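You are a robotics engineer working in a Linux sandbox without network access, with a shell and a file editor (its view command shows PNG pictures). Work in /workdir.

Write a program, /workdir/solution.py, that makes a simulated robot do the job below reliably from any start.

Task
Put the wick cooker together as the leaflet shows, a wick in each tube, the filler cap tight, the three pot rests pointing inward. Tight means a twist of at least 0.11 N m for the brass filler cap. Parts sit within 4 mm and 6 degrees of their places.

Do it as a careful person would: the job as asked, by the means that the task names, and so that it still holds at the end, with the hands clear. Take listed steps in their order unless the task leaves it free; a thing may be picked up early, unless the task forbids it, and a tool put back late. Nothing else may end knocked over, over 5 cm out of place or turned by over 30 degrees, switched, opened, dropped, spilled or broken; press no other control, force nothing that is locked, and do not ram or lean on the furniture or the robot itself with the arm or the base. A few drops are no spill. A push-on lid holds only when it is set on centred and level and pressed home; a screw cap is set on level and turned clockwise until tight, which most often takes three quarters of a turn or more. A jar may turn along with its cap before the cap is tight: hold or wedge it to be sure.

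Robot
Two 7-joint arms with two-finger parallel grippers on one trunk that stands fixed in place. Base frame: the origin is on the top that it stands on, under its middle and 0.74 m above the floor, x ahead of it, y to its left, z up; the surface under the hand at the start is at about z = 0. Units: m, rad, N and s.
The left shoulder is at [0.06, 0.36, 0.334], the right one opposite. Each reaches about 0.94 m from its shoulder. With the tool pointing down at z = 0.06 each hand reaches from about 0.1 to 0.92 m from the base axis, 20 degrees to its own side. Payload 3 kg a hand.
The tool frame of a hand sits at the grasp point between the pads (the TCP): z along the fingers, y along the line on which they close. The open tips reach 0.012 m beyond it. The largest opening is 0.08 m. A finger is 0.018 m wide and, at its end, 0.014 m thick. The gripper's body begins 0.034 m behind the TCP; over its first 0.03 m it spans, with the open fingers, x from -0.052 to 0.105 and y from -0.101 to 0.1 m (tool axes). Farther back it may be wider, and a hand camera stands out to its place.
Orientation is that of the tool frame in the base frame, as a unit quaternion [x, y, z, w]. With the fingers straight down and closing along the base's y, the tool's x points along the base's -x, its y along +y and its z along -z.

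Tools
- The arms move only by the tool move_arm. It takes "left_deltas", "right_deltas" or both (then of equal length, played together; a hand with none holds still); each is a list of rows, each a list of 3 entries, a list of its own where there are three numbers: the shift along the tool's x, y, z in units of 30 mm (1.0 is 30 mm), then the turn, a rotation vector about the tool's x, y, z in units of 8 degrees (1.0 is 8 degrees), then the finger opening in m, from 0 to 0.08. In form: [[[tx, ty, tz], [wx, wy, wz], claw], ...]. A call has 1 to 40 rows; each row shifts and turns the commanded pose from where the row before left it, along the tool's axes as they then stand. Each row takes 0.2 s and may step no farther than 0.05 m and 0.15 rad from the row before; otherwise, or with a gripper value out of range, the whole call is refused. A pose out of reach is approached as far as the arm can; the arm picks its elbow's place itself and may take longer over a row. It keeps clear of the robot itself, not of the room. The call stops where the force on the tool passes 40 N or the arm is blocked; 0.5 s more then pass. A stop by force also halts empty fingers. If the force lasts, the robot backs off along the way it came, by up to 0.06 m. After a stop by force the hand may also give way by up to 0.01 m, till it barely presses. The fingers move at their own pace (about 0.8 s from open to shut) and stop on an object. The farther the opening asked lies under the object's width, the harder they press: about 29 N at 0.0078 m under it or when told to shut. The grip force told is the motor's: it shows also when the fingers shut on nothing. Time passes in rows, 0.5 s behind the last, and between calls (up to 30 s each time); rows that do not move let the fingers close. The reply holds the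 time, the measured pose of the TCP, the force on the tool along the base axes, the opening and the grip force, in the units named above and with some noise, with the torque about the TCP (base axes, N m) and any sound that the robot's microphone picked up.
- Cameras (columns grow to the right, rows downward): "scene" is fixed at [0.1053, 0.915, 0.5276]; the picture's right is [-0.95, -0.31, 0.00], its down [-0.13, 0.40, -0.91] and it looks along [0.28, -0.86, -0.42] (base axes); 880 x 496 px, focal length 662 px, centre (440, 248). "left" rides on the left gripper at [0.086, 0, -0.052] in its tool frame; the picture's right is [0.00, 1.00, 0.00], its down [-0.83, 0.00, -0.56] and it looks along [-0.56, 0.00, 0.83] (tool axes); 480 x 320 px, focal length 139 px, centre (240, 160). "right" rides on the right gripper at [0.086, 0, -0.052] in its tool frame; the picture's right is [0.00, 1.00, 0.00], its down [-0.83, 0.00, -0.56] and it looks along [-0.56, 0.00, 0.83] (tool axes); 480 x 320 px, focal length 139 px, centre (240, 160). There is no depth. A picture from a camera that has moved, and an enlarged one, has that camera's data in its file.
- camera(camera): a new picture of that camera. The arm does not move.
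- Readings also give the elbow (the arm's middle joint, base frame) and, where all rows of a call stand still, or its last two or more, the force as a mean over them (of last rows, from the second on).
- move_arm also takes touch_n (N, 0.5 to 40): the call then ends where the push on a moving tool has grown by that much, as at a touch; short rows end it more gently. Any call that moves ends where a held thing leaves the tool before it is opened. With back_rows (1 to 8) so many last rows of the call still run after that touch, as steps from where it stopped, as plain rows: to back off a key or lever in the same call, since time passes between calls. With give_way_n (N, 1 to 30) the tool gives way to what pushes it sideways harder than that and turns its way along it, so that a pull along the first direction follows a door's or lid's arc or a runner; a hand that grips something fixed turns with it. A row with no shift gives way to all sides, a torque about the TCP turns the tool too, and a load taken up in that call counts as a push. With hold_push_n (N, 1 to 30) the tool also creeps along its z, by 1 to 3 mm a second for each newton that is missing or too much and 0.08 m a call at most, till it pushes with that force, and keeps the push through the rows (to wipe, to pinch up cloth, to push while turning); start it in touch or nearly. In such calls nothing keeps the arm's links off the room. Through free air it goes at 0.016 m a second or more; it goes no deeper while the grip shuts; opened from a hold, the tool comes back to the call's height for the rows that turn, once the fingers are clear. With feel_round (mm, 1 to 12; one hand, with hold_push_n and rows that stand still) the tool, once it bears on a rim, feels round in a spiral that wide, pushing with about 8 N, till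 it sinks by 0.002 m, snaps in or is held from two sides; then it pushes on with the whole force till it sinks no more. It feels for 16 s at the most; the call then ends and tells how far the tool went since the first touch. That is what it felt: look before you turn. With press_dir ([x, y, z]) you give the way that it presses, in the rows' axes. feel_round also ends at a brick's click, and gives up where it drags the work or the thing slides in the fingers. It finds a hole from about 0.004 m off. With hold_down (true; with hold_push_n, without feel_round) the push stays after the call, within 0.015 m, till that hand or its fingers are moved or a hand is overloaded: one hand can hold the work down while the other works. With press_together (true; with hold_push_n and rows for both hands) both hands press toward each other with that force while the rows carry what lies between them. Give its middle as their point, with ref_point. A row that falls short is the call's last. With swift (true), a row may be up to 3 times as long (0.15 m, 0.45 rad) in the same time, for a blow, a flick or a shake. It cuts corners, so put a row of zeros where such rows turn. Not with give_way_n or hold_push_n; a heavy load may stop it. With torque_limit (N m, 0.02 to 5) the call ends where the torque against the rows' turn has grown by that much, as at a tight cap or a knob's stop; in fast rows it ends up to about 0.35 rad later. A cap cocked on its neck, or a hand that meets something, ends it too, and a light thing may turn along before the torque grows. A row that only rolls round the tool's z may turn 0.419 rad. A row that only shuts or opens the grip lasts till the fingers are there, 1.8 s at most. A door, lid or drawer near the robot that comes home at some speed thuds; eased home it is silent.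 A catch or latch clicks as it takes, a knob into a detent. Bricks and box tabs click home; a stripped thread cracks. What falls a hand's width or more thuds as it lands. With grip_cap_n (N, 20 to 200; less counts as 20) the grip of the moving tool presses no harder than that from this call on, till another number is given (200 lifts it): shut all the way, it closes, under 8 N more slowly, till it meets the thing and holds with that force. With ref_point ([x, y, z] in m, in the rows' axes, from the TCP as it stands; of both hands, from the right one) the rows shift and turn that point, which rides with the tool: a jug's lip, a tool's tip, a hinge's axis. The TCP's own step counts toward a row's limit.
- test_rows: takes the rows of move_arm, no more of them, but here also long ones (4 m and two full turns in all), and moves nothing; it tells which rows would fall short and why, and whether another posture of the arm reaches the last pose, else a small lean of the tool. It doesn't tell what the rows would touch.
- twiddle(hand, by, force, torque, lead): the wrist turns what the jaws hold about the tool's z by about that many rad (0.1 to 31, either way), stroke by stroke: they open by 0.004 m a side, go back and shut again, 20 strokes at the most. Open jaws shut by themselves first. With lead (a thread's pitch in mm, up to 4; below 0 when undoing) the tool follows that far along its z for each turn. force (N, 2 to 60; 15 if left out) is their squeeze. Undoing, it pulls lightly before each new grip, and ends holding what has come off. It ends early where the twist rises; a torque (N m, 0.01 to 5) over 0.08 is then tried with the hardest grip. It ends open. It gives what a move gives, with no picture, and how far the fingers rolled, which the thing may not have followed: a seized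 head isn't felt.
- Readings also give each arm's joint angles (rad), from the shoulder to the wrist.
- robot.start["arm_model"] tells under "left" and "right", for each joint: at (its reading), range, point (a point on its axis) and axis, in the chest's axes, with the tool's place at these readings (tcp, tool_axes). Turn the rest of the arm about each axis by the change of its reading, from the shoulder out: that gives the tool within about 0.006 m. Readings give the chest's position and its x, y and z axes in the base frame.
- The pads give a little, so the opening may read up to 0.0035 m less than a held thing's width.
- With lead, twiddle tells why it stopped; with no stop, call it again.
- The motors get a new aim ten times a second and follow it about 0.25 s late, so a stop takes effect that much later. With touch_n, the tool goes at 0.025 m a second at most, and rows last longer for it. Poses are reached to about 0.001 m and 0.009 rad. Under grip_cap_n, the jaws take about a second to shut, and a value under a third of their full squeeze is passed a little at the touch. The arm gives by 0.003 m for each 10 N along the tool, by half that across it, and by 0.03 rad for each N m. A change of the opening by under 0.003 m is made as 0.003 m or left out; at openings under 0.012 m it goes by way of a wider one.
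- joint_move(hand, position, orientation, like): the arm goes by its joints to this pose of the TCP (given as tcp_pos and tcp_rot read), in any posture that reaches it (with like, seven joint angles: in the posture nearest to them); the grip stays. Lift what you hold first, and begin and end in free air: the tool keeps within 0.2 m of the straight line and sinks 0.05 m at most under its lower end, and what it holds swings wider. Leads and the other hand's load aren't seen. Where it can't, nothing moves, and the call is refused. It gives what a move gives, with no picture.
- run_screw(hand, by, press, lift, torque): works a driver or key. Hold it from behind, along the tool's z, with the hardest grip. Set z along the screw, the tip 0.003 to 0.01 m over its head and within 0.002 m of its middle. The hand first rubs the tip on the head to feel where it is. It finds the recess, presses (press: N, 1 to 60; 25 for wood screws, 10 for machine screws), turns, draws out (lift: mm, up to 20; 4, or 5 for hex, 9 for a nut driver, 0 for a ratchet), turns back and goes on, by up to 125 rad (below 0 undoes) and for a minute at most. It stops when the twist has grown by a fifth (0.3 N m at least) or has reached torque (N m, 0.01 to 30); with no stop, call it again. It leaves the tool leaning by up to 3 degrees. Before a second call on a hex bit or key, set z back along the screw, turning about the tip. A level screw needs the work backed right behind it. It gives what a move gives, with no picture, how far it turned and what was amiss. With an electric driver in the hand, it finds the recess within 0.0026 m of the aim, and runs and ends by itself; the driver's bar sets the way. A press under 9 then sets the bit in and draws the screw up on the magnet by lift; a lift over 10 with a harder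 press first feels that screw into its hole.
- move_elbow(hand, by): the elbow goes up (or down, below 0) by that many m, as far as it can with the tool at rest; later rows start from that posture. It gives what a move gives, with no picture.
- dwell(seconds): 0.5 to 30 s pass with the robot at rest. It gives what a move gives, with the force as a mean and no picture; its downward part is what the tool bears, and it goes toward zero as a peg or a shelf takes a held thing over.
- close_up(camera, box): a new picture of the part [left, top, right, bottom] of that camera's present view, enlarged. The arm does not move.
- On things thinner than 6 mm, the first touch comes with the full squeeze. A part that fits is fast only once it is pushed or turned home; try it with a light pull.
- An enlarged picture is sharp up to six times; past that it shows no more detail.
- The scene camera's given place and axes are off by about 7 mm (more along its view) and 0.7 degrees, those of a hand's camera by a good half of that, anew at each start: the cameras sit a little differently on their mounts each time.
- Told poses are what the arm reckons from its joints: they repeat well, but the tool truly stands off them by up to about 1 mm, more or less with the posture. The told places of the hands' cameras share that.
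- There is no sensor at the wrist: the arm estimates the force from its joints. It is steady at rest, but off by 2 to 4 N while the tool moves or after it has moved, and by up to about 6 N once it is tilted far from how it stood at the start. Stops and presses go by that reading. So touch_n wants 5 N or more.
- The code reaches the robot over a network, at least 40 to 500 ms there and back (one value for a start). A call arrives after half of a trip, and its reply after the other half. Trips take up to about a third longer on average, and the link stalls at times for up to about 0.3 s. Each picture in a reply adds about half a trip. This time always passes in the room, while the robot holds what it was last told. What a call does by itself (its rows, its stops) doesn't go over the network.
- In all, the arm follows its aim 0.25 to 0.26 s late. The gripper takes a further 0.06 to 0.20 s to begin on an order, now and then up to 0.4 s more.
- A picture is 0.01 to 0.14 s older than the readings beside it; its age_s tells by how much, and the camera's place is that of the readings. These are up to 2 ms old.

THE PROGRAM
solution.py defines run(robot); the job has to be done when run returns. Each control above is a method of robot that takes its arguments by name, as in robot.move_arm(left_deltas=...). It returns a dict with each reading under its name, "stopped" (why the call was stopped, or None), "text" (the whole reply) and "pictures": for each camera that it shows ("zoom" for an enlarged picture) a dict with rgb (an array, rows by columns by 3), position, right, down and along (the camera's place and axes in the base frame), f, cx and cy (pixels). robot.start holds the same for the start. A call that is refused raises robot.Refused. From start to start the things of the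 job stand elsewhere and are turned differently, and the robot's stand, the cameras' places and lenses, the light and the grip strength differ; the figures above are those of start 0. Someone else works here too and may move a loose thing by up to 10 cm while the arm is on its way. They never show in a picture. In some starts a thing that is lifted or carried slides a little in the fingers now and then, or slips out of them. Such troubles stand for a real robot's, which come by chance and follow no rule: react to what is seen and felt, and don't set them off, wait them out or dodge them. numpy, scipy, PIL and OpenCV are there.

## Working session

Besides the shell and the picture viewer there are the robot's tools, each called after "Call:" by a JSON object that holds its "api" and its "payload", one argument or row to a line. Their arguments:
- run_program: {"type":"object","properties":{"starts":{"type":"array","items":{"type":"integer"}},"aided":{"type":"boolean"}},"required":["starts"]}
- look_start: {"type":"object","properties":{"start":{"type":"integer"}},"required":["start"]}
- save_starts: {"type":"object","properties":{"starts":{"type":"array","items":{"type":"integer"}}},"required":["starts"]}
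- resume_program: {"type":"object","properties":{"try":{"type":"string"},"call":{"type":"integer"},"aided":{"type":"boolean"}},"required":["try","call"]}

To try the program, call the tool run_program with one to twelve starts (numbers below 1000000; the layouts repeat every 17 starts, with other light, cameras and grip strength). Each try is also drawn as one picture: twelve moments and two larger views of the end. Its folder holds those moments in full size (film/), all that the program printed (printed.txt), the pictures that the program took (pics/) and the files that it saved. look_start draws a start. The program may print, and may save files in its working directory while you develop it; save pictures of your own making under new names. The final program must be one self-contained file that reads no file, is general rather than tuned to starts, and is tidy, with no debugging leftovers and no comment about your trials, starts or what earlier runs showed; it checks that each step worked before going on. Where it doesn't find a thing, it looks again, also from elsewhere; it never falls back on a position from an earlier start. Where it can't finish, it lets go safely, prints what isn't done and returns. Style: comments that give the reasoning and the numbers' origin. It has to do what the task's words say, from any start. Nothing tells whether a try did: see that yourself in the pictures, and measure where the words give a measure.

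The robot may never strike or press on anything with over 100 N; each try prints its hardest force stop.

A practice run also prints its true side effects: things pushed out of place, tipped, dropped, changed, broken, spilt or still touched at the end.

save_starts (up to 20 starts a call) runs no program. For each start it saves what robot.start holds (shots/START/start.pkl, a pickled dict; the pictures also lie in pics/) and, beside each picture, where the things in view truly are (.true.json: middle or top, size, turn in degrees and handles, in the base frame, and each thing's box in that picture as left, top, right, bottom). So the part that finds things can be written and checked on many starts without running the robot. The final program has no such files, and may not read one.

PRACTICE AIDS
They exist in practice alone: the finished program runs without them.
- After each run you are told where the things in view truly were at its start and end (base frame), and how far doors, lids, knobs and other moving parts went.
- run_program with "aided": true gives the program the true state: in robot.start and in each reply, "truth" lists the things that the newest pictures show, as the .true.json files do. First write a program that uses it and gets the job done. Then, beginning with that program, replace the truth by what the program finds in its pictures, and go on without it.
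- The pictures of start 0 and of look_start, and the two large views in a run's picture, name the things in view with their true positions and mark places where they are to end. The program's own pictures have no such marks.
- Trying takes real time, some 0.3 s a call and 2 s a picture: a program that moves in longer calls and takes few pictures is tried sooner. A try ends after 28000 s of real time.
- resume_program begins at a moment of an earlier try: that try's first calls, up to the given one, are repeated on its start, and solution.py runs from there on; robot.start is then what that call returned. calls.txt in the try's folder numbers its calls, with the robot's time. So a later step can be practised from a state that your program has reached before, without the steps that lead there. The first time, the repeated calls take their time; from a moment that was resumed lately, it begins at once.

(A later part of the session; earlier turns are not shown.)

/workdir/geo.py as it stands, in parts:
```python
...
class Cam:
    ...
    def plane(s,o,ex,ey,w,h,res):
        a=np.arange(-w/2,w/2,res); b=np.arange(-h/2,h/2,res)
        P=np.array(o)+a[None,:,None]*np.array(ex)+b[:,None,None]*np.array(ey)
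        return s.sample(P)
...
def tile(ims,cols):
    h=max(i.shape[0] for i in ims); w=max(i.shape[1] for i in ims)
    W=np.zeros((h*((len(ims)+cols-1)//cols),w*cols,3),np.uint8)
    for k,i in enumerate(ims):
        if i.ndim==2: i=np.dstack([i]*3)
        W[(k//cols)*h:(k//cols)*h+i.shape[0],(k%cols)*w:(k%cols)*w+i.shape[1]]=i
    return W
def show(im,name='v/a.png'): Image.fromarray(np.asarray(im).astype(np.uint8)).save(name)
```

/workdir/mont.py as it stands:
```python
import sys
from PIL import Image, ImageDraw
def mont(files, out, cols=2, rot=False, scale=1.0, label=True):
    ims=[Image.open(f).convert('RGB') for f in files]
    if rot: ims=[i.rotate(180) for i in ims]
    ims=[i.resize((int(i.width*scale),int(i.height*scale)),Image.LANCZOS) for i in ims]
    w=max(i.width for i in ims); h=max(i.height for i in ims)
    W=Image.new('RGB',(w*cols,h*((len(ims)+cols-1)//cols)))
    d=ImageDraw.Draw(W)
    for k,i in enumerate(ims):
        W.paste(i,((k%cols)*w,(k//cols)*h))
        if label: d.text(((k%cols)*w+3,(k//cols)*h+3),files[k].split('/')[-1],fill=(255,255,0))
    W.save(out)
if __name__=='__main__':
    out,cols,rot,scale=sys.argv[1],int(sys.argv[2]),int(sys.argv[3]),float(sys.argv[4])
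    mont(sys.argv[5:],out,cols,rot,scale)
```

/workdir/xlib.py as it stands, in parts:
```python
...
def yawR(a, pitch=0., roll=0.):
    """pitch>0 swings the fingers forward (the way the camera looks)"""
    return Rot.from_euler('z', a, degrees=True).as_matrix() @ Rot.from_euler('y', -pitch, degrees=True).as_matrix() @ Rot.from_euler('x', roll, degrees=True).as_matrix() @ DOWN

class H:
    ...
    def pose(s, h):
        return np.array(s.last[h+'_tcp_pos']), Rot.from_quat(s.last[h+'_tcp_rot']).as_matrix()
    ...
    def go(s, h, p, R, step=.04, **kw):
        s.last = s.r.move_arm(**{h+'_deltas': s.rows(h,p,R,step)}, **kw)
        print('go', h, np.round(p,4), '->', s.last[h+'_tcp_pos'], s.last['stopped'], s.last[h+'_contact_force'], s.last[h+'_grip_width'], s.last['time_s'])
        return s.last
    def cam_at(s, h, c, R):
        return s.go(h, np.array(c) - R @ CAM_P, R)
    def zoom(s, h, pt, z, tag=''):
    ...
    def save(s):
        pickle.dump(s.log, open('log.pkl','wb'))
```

View /workdir/v/b.png

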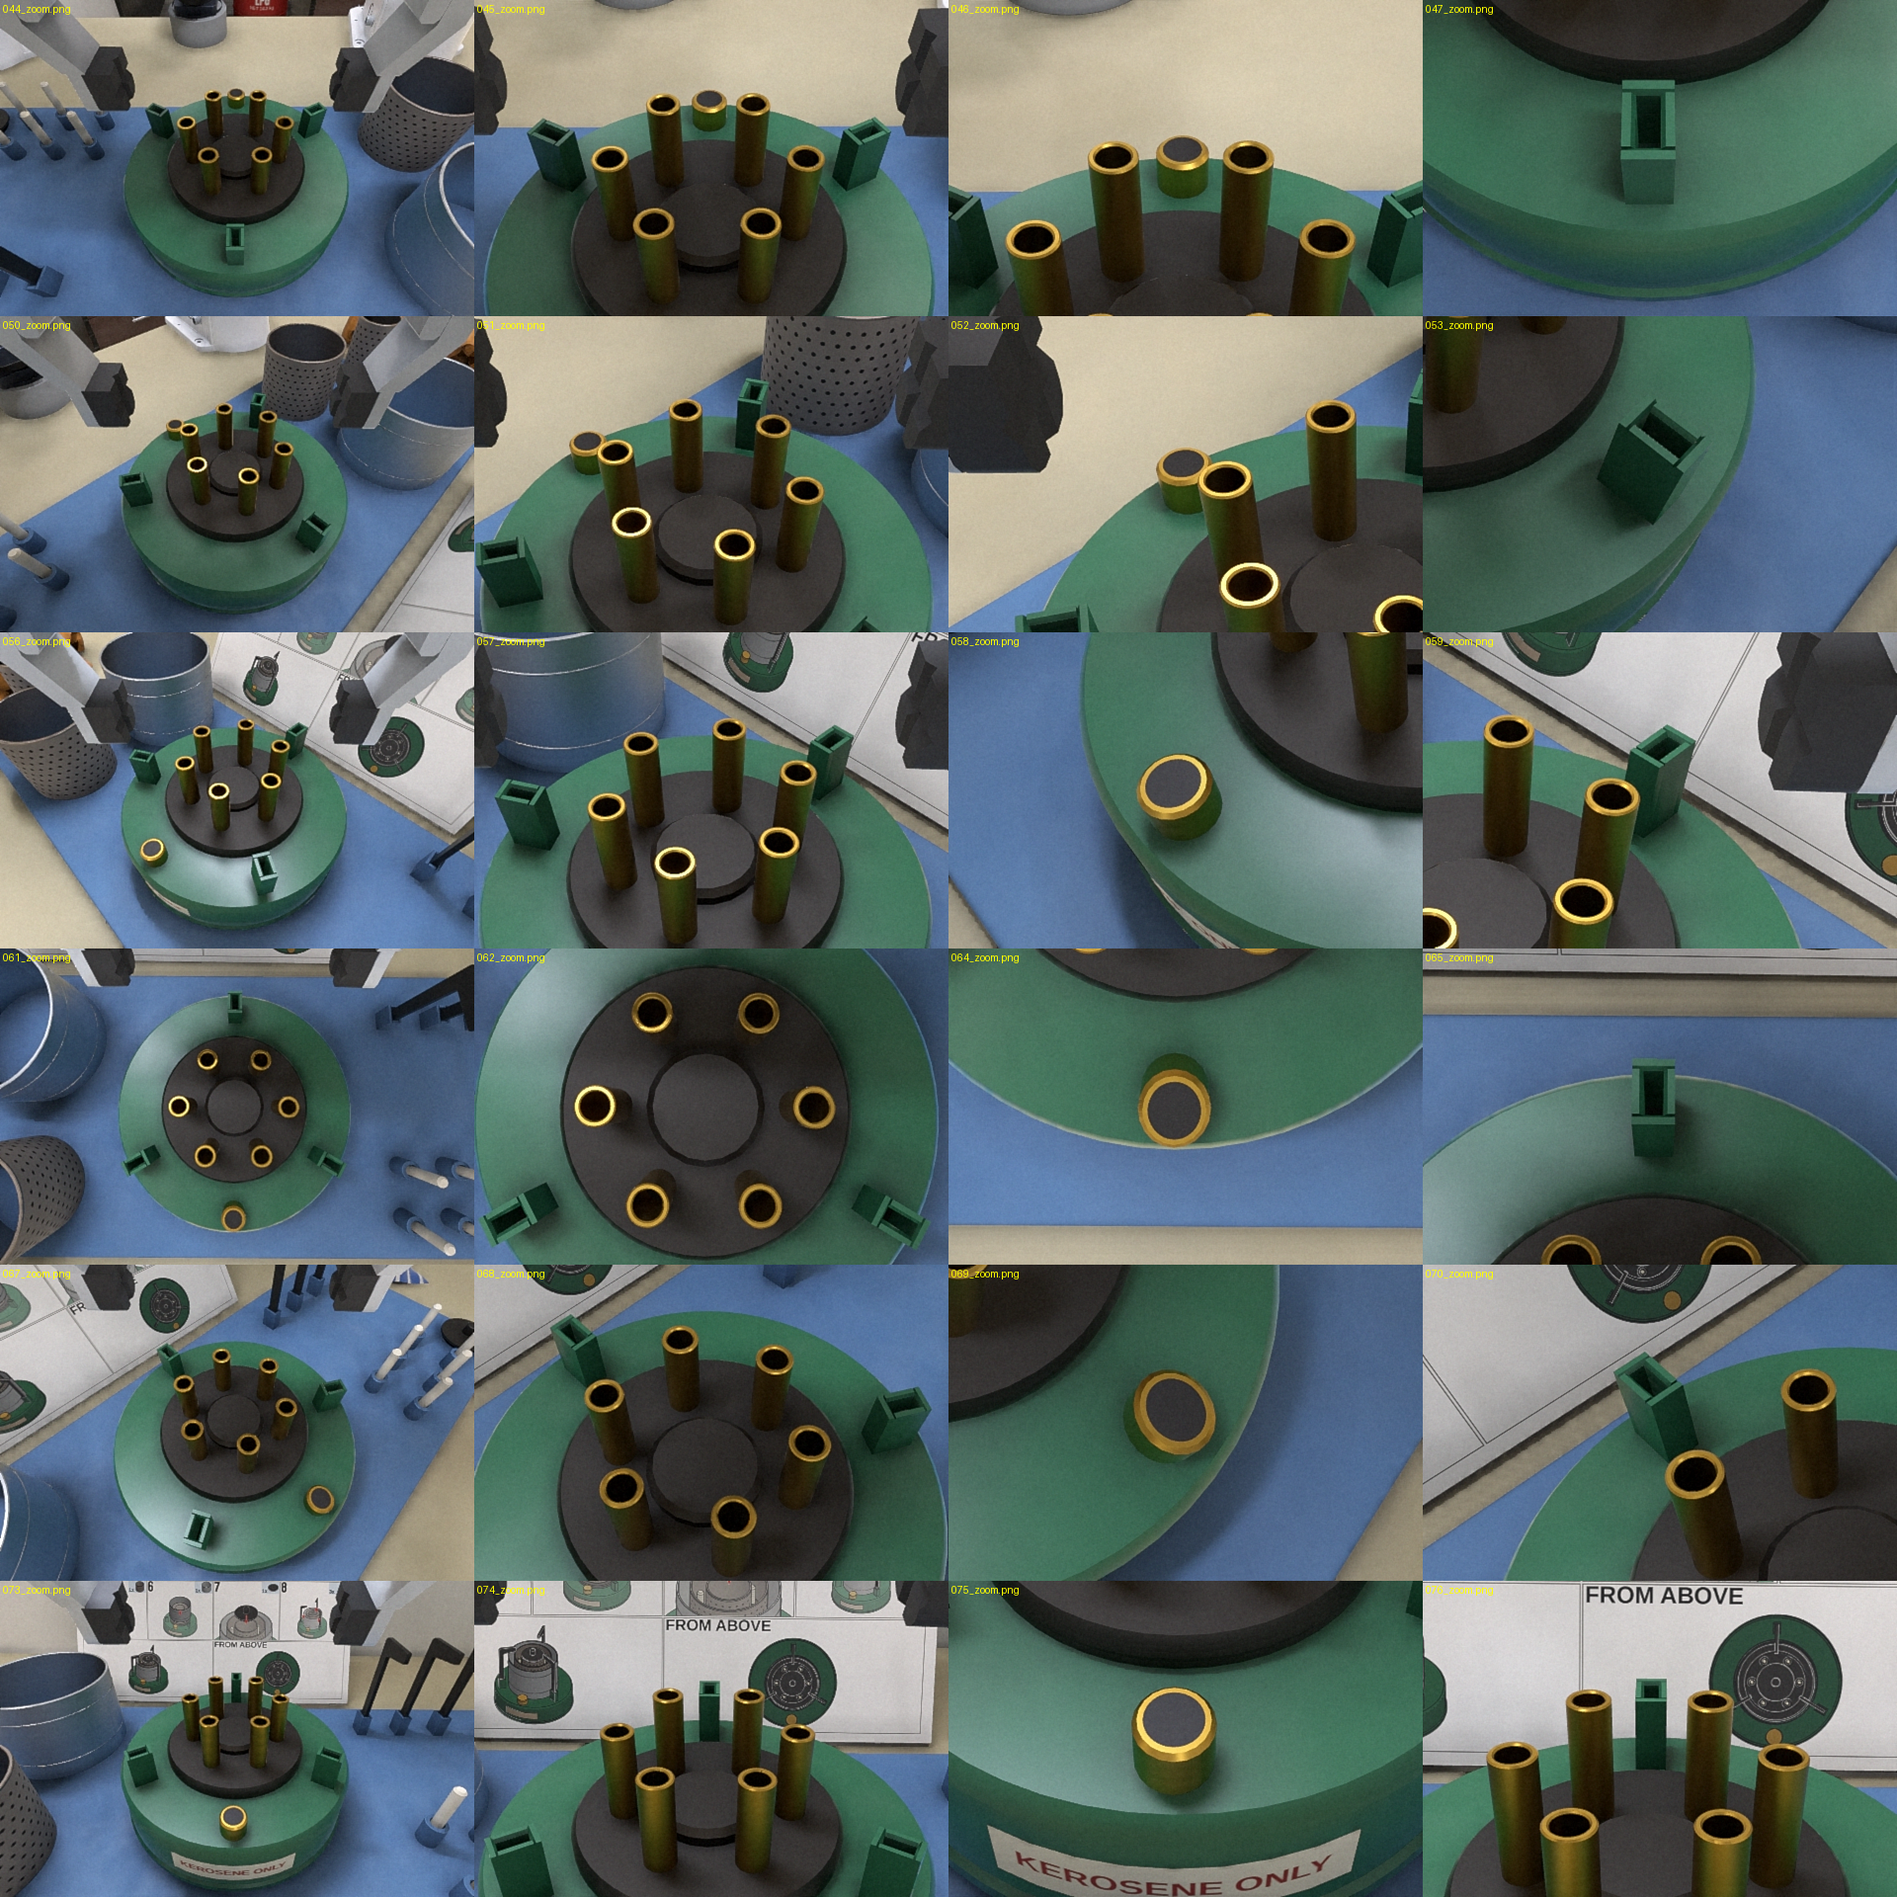

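```bash
cd /workdir; cat > m2.py <<'EOF'
from geo import *
log=pickle.load(open('runs/003_start0/log.pkl','rb'))
corr=np.load('corr0R.npy')
C=np.array([0.36177,0.06868,0])
ims=[]
S=[L for L in log if L['tag']=='socket']
for z in (0.088,0.090,0.092,0.094):
  for L in [S[i] for i in (0,1,3,4,6,7,10,12)]:
    cam=Cam(L['pic'],corr)
    im=cam.plane(C+[.087,0,z],[0,-1,0],[-1,0,0],.024,.036,.0001).copy()
    im=np.clip(im*1.6,0,255).astype(np.uint8)
    for k in range(0,360,50): im[(k+30)%360,::4]=(255,0,0)
    for k in range(20,240,50): im[::4,k]=(255,0,0)
    ims.append(im)
show(tile(ims,8))
EOF
python3 m2.py
cat xlib.py > solution.py; cat >> solution.py <<'EOF'

def view(h, hand, T, yaw, pitch, off, dist):
    a = np.radians(yaw); o = np.radians(off)
    c = np.array(T) + dist*np.array([-np.sin(o)*np.cos(a), -np.sin(o)*np.sin(a), np.cos(o)])
    h.cam_at(hand, c, yawR(yaw, pitch))

def run(robot):
    h = H(robot)
    h.go('left', [0.40, 0.42, 0.38], yawR(0))
    # rests
    T = np.array([0.438,-0.197,0.072])
    for yaw,pitch,off,dist in [(90,0,45,.24),(90,25,65,.27),(0,0,40,.24),(0,0,0,.24),(180,0,45,.24)]:
        view(h,'right',T,yaw,pitch,off,dist)
        h.zoom('right',T,2,'rest'); h.zoom('right',T+[0,0,.05],6,'resttop'); h.zoom('right',T+[0.015,0,-.05],6,'restfoot')
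        h.zoom('right',[0.443,-0.26,0.016],6,'cap')
    h.go('right',[0.35,-0.22,0.25],yawR(90))
    T = np.array([0.277,-0.198,0.05])
    for yaw,pitch,off,dist in [(90,0,45,.17),(90,25,65,.22),(45,0,40,.17),(0,0,10,.17),(135,0,45,.17)]:
        view(h,'right',T,yaw,pitch,off,dist)
        h.zoom('right',T,2,'wicks'); h.zoom('right',[.302,-.198,.05],6,'wick'); h.zoom('right',[0.257,-0.258,0.021],6,'spreader')
    h.go('right',[0.35,-0.12,0.30],yawR(60))
    for T,n in [([0.311, 0.404, 0.07],'narrow'),([0.281, 0.271, 0.07],'wide'),([0.432, 0.278, 0.07],'shield')]:
        h.go('left', [0.40, 0.52, 0.48], yawR(0))
        for yaw,pitch,off,dist in [(90,0,45,.22),(70,0,5,.2),(140,0,30,.2)]:
            if n=='narrow' and yaw==140: continue
            view(h,'right',T,yaw,pitch,off,dist)
            h.zoom('right',T,{'narrow':5,'wide':4,'shield':2.5}[n],n)
    # leaflet
    h.go('right',[0.45,0.1,0.32],yawR(0))
    for y in (0.20,0.05,-0.02):
        h.cam_at('right',[0.47,y,0.30],yawR(0,10))
        h.zoom('right',[0.62,y,0.15],3,'leaf'); h.zoom('right',[0.57,y,0.06],4,'leaf')
    # fingers
    h.go('right',[0.35,-0.1,0.3],yawR(0))
    for g in (0.08,0.03,0.0):
        h.grip['right']=g
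        h.last=robot.move_arm(right_deltas=[[[0,0,0],[0,0,0],g]]*5); print(h.last['right_grip_width'],h.last['right_gripper_force'])
        p,R=h.pose('right'); h.zoom('right',p,2.5,'fingers')
    h.save()
EOF
```

```text
(no output)
```

View /workdir/v/a.png

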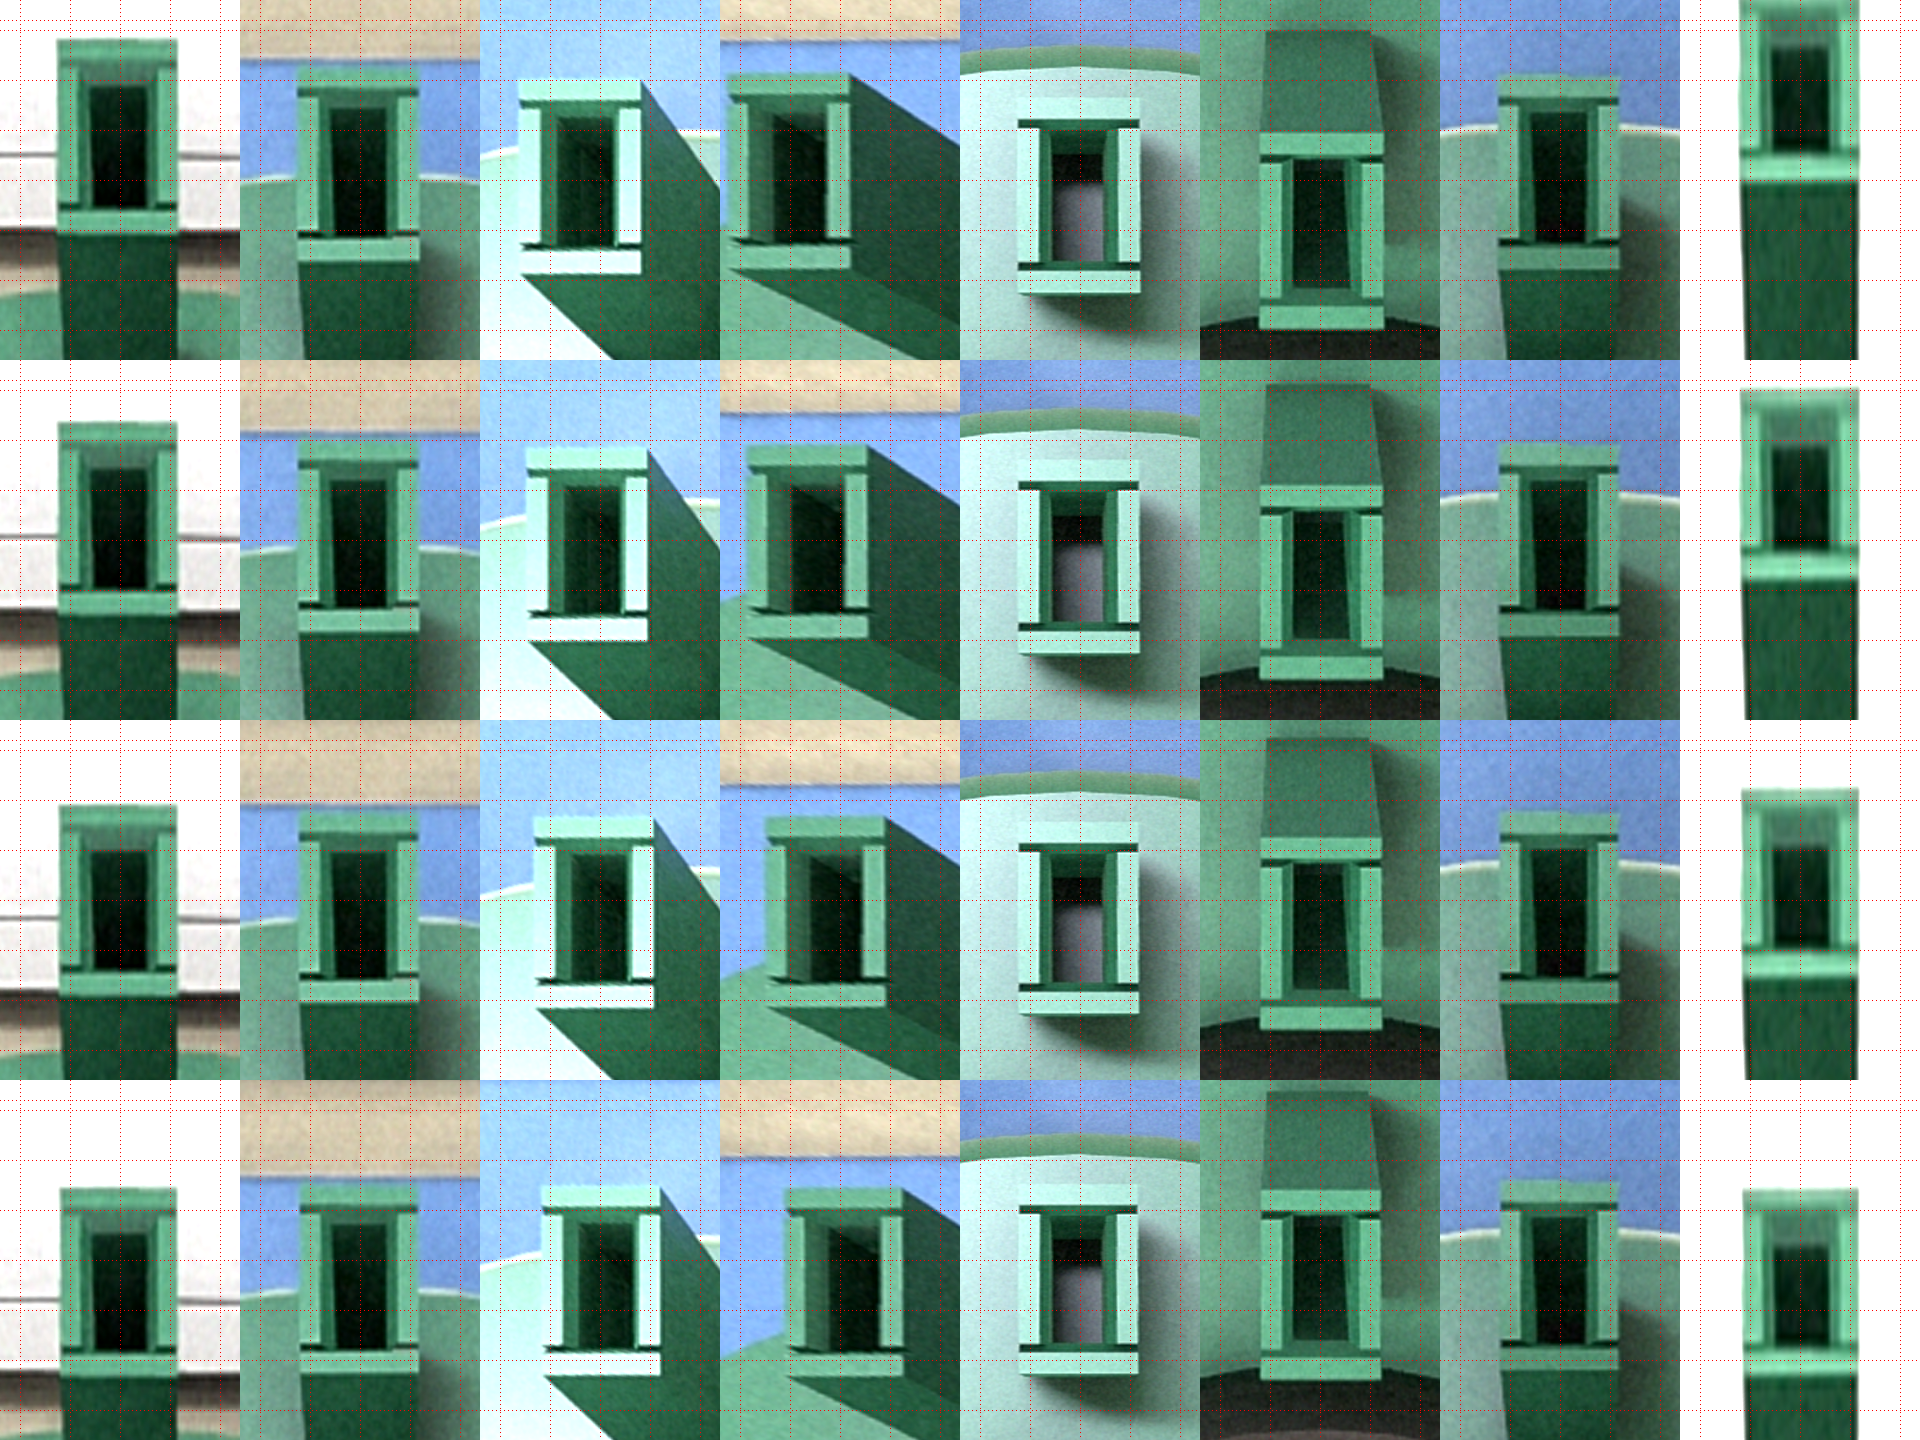

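Call:
{"api": "run_program", "payload": {
  "starts": [0],
  "aided": true
}}

```text
start 0: the program ran to its end; ended at 111 s after 84 calls; force stops 0; side effects: none; picture: runs/004_start0/film.png
truly, at the start (base frame, m): green fuel tank middle [0.362, 0.068, 0.062], turned -90.0 degrees; cotton wick middle [0.252, -0.102, 0.041], turned -90.0 degrees; cotton wick middle [0.252, -0.15, 0.041], turned -90.0 degrees; cotton wick middle [0.252, -0.198, 0.041], turned -90.0 degrees; cotton wick middle [0.302, -0.102, 0.041], turned -90.0 degrees; cotton wick middle [0.302, -0.15, 0.041], turned -90.0 degrees; cotton wick middle [0.302, -0.198, 0.041], turned -90.0 degrees; narrow burner sleeve middle [0.311, 0.404, 0.051], turned -13.0 degrees; wide burner sleeve middle [0.281, 0.271, 0.051], turned 110.0 degrees; wind shield middle [0.432, 0.278, 0.054], turned -90.0 degrees; flame spreader middle [0.257, -0.258, 0.021], turned -87.0 degrees; iron pot rest middle [0.438, -0.097, 0.072], turned 0.0 degrees; iron pot rest middle [0.438, -0.147, 0.072], turned 0.0 degrees; iron pot rest middle [0.439, -0.197, 0.072], turned 0.0 degrees; brass filler cap middle [0.443, -0.26, 0.016], turned 75.0 degrees; leaflet middle [0.627, 0.105, 0.133], turned -90.0 degrees
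truly, at the end (base frame, m): green fuel tank middle [0.362, 0.068, 0.062], turned -90.0 degrees; cotton wick middle [0.252, -0.102, 0.041], turned -90.0 degrees; cotton wick middle [0.252, -0.15, 0.041], turned -90.0 degrees; cotton wick middle [0.252, -0.198, 0.041], turned -90.0 degrees; cotton wick middle [0.302, -0.102, 0.041], turned -90.0 degrees; cotton wick middle [0.302, -0.15, 0.041], turned -90.0 degrees; cotton wick middle [0.302, -0.198, 0.041], turned -90.0 degrees; narrow burner sleeve middle [0.311, 0.404, 0.051], turned -13.0 degrees; wide burner sleeve middle [0.281, 0.271, 0.051], turned 110.0 degrees; wind shield middle [0.432, 0.278, 0.054], turned -90.0 degrees; flame spreader middle [0.257, -0.258, 0.021], turned -87.0 degrees; iron pot rest middle [0.438, -0.097, 0.072], turned 0.0 degrees; iron pot rest middle [0.438, -0.147, 0.072], turned 0.0 degrees; iron pot rest middle [0.439, -0.197, 0.072], turned 0.0 degrees; brass filler cap middle [0.443, -0.26, 0.016], turned 75.0 degrees; blue work board middle [0.362, 0.068, 0.018], turned -90.0 degrees
2] None [1.1, 1.6, 2.0] 0.0799 9.6
go right [ 0.3697 -0.197   0.2039] -> [0.3695, -0.1972, 0.2034] None [0.8, -0.4, 0.3] 0.0799 15.1
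go right [ 0.524 -0.197  0.26 ] -> [0.5245, -0.1969, 0.2596] None [-0.8, 1.9, 1.8] 0.0799 19.1
go right [ 0.5217 -0.197   0.1897] -> [0.5215, -0.1967, 0.1893] None [0.1, 0.0, 3.2] 0.0799 27.1
go right [ 0.35 -0.22  0.25] -> [0.35, -0.2194, 0.2504] None [0.6, 0.8, 1.0] 0.0799 32.6
go right [ 0.277  -0.2322  0.1182] -> [0.2847, -0.2313, 0.1298] None [0.0, 0.3, 0.8] 0.0799 34.9
go right [ 0.277  -0.2975  0.1322] -> [0.2845, -0.2309, 0.1298] None [-0.1, 0.3, 0.7] 0.0799 37.6
go right [ 0.2605 -0.2145  0.1282] -> [0.2819, -0.2282, 0.1298] None [1.0, 0.0, 1.5] 0.0799 40.5
go right [ 0.3335 -0.198   0.1654] -> [0.3334, -0.1972, 0.1658] None [-0.7, -1.1, 0.9] 0.0799 45.4
go right [ 0.3012 -0.2222  0.1182] -> [0.3023, -0.2224, 0.1178] None [-0.3, 1.1, 2.1] 0.0799 51.6
go right [ 0.35 -0.12  0.3 ] -> [0.3491, -0.1199, 0.3013] None [0.5, -0.7, 0.7] 0.0799 56.1
go left [0.4  0.52 0.48] -> [0.4001, 0.5201, 0.4804] None [0.1, -1.0, -0.7] 0.0799 57.9
go right [0.311  0.3344 0.1736] -> [0.3122, 0.3348, 0.1748] None [0.8, -0.6, -0.3] 0.0799 63.4
go right [0.3345 0.4684 0.2172] -> [0.3227, 0.3995, 0.1945] None [-0.2, 0.6, 0.8] 0.0799 66.4
go left [0.4  0.52 0.48] -> [0.4002, 0.5198, 0.4803] None [0.1, -0.1, -0.5] 0.0799 68.0
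go right [0.281  0.2014 0.1736] -> [0.2806, 0.2013, 0.1731] None [0.2, 0.7, 3.1] 0.0799 70.7
go right [0.3045 0.3354 0.2172] -> [0.3049, 0.3359, 0.2172] None [0.0, -1.4, 1.0] 0.0799 72.9
go right [0.2917 0.262  0.1912] -> [0.2922, 0.2618, 0.1916] None [1.2, 0.9, 1.1] 0.0799 76.4
go left [0.4  0.52 0.48] -> [0.4003, 0.5201, 0.4792] None [0.1, 0.4, -0.5] 0.0799 77.9
go right [0.432  0.2084 0.1736] -> [0.4324, 0.2079, 0.1721] None [0.2, 0.7, 1.4] 0.0799 80.2
go right [0.4555 0.3424 0.2172] -> [0.4539, 0.3367, 0.2155] None [1.3, -0.2, 1.6] 0.0799 82.5
go right [0.4427 0.269  0.1912] -> [0.4426, 0.2698, 0.1914] None [0.0, 1.6, 0.7] 0.0799 86.0
go right [0.45 0.1  0.32] -> [0.4502, 0.0999, 0.3215] None [1.3, 1.8, 0.6] 0.0799 91.1
go right [0.5637 0.2    0.2637] -> [0.5627, 0.2006, 0.2627] None [-0.6, 0.2, 1.6] 0.0799 92.9
go right [0.5637 0.05   0.2637] -> [0.5635, 0.0501, 0.264] None [0.5, 0.6, 1.6] 0.0799 96.3
go right [ 0.5637 -0.02    0.2637] -> [0.5637, -0.0201, 0.2633] None [-1.7, 0.5, 2.1] 0.0799 98.6
go right [ 0.35 -0.1   0.3 ] -> [0.3501, -0.0993, 0.3019] None [0.0, -0.1, 1.8] 0.0799 101.8
0.0799 0.0
0.03 0.0
0.0 21.7
```

```bash
cd /workdir; P=runs/004_start0/pics; F=($(ls $P/*zoom.png)); echo ${#F[@]}; python3 mont.py v/a.png 4 1 1 ${F[@]:0:20}; python3 mont.py v/b.png 3 1 1.2 ${F[@]:20:15};  python3 mont.py v/c.png 4 1 1 ${F[@]:35:20}
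```

```text
52
```

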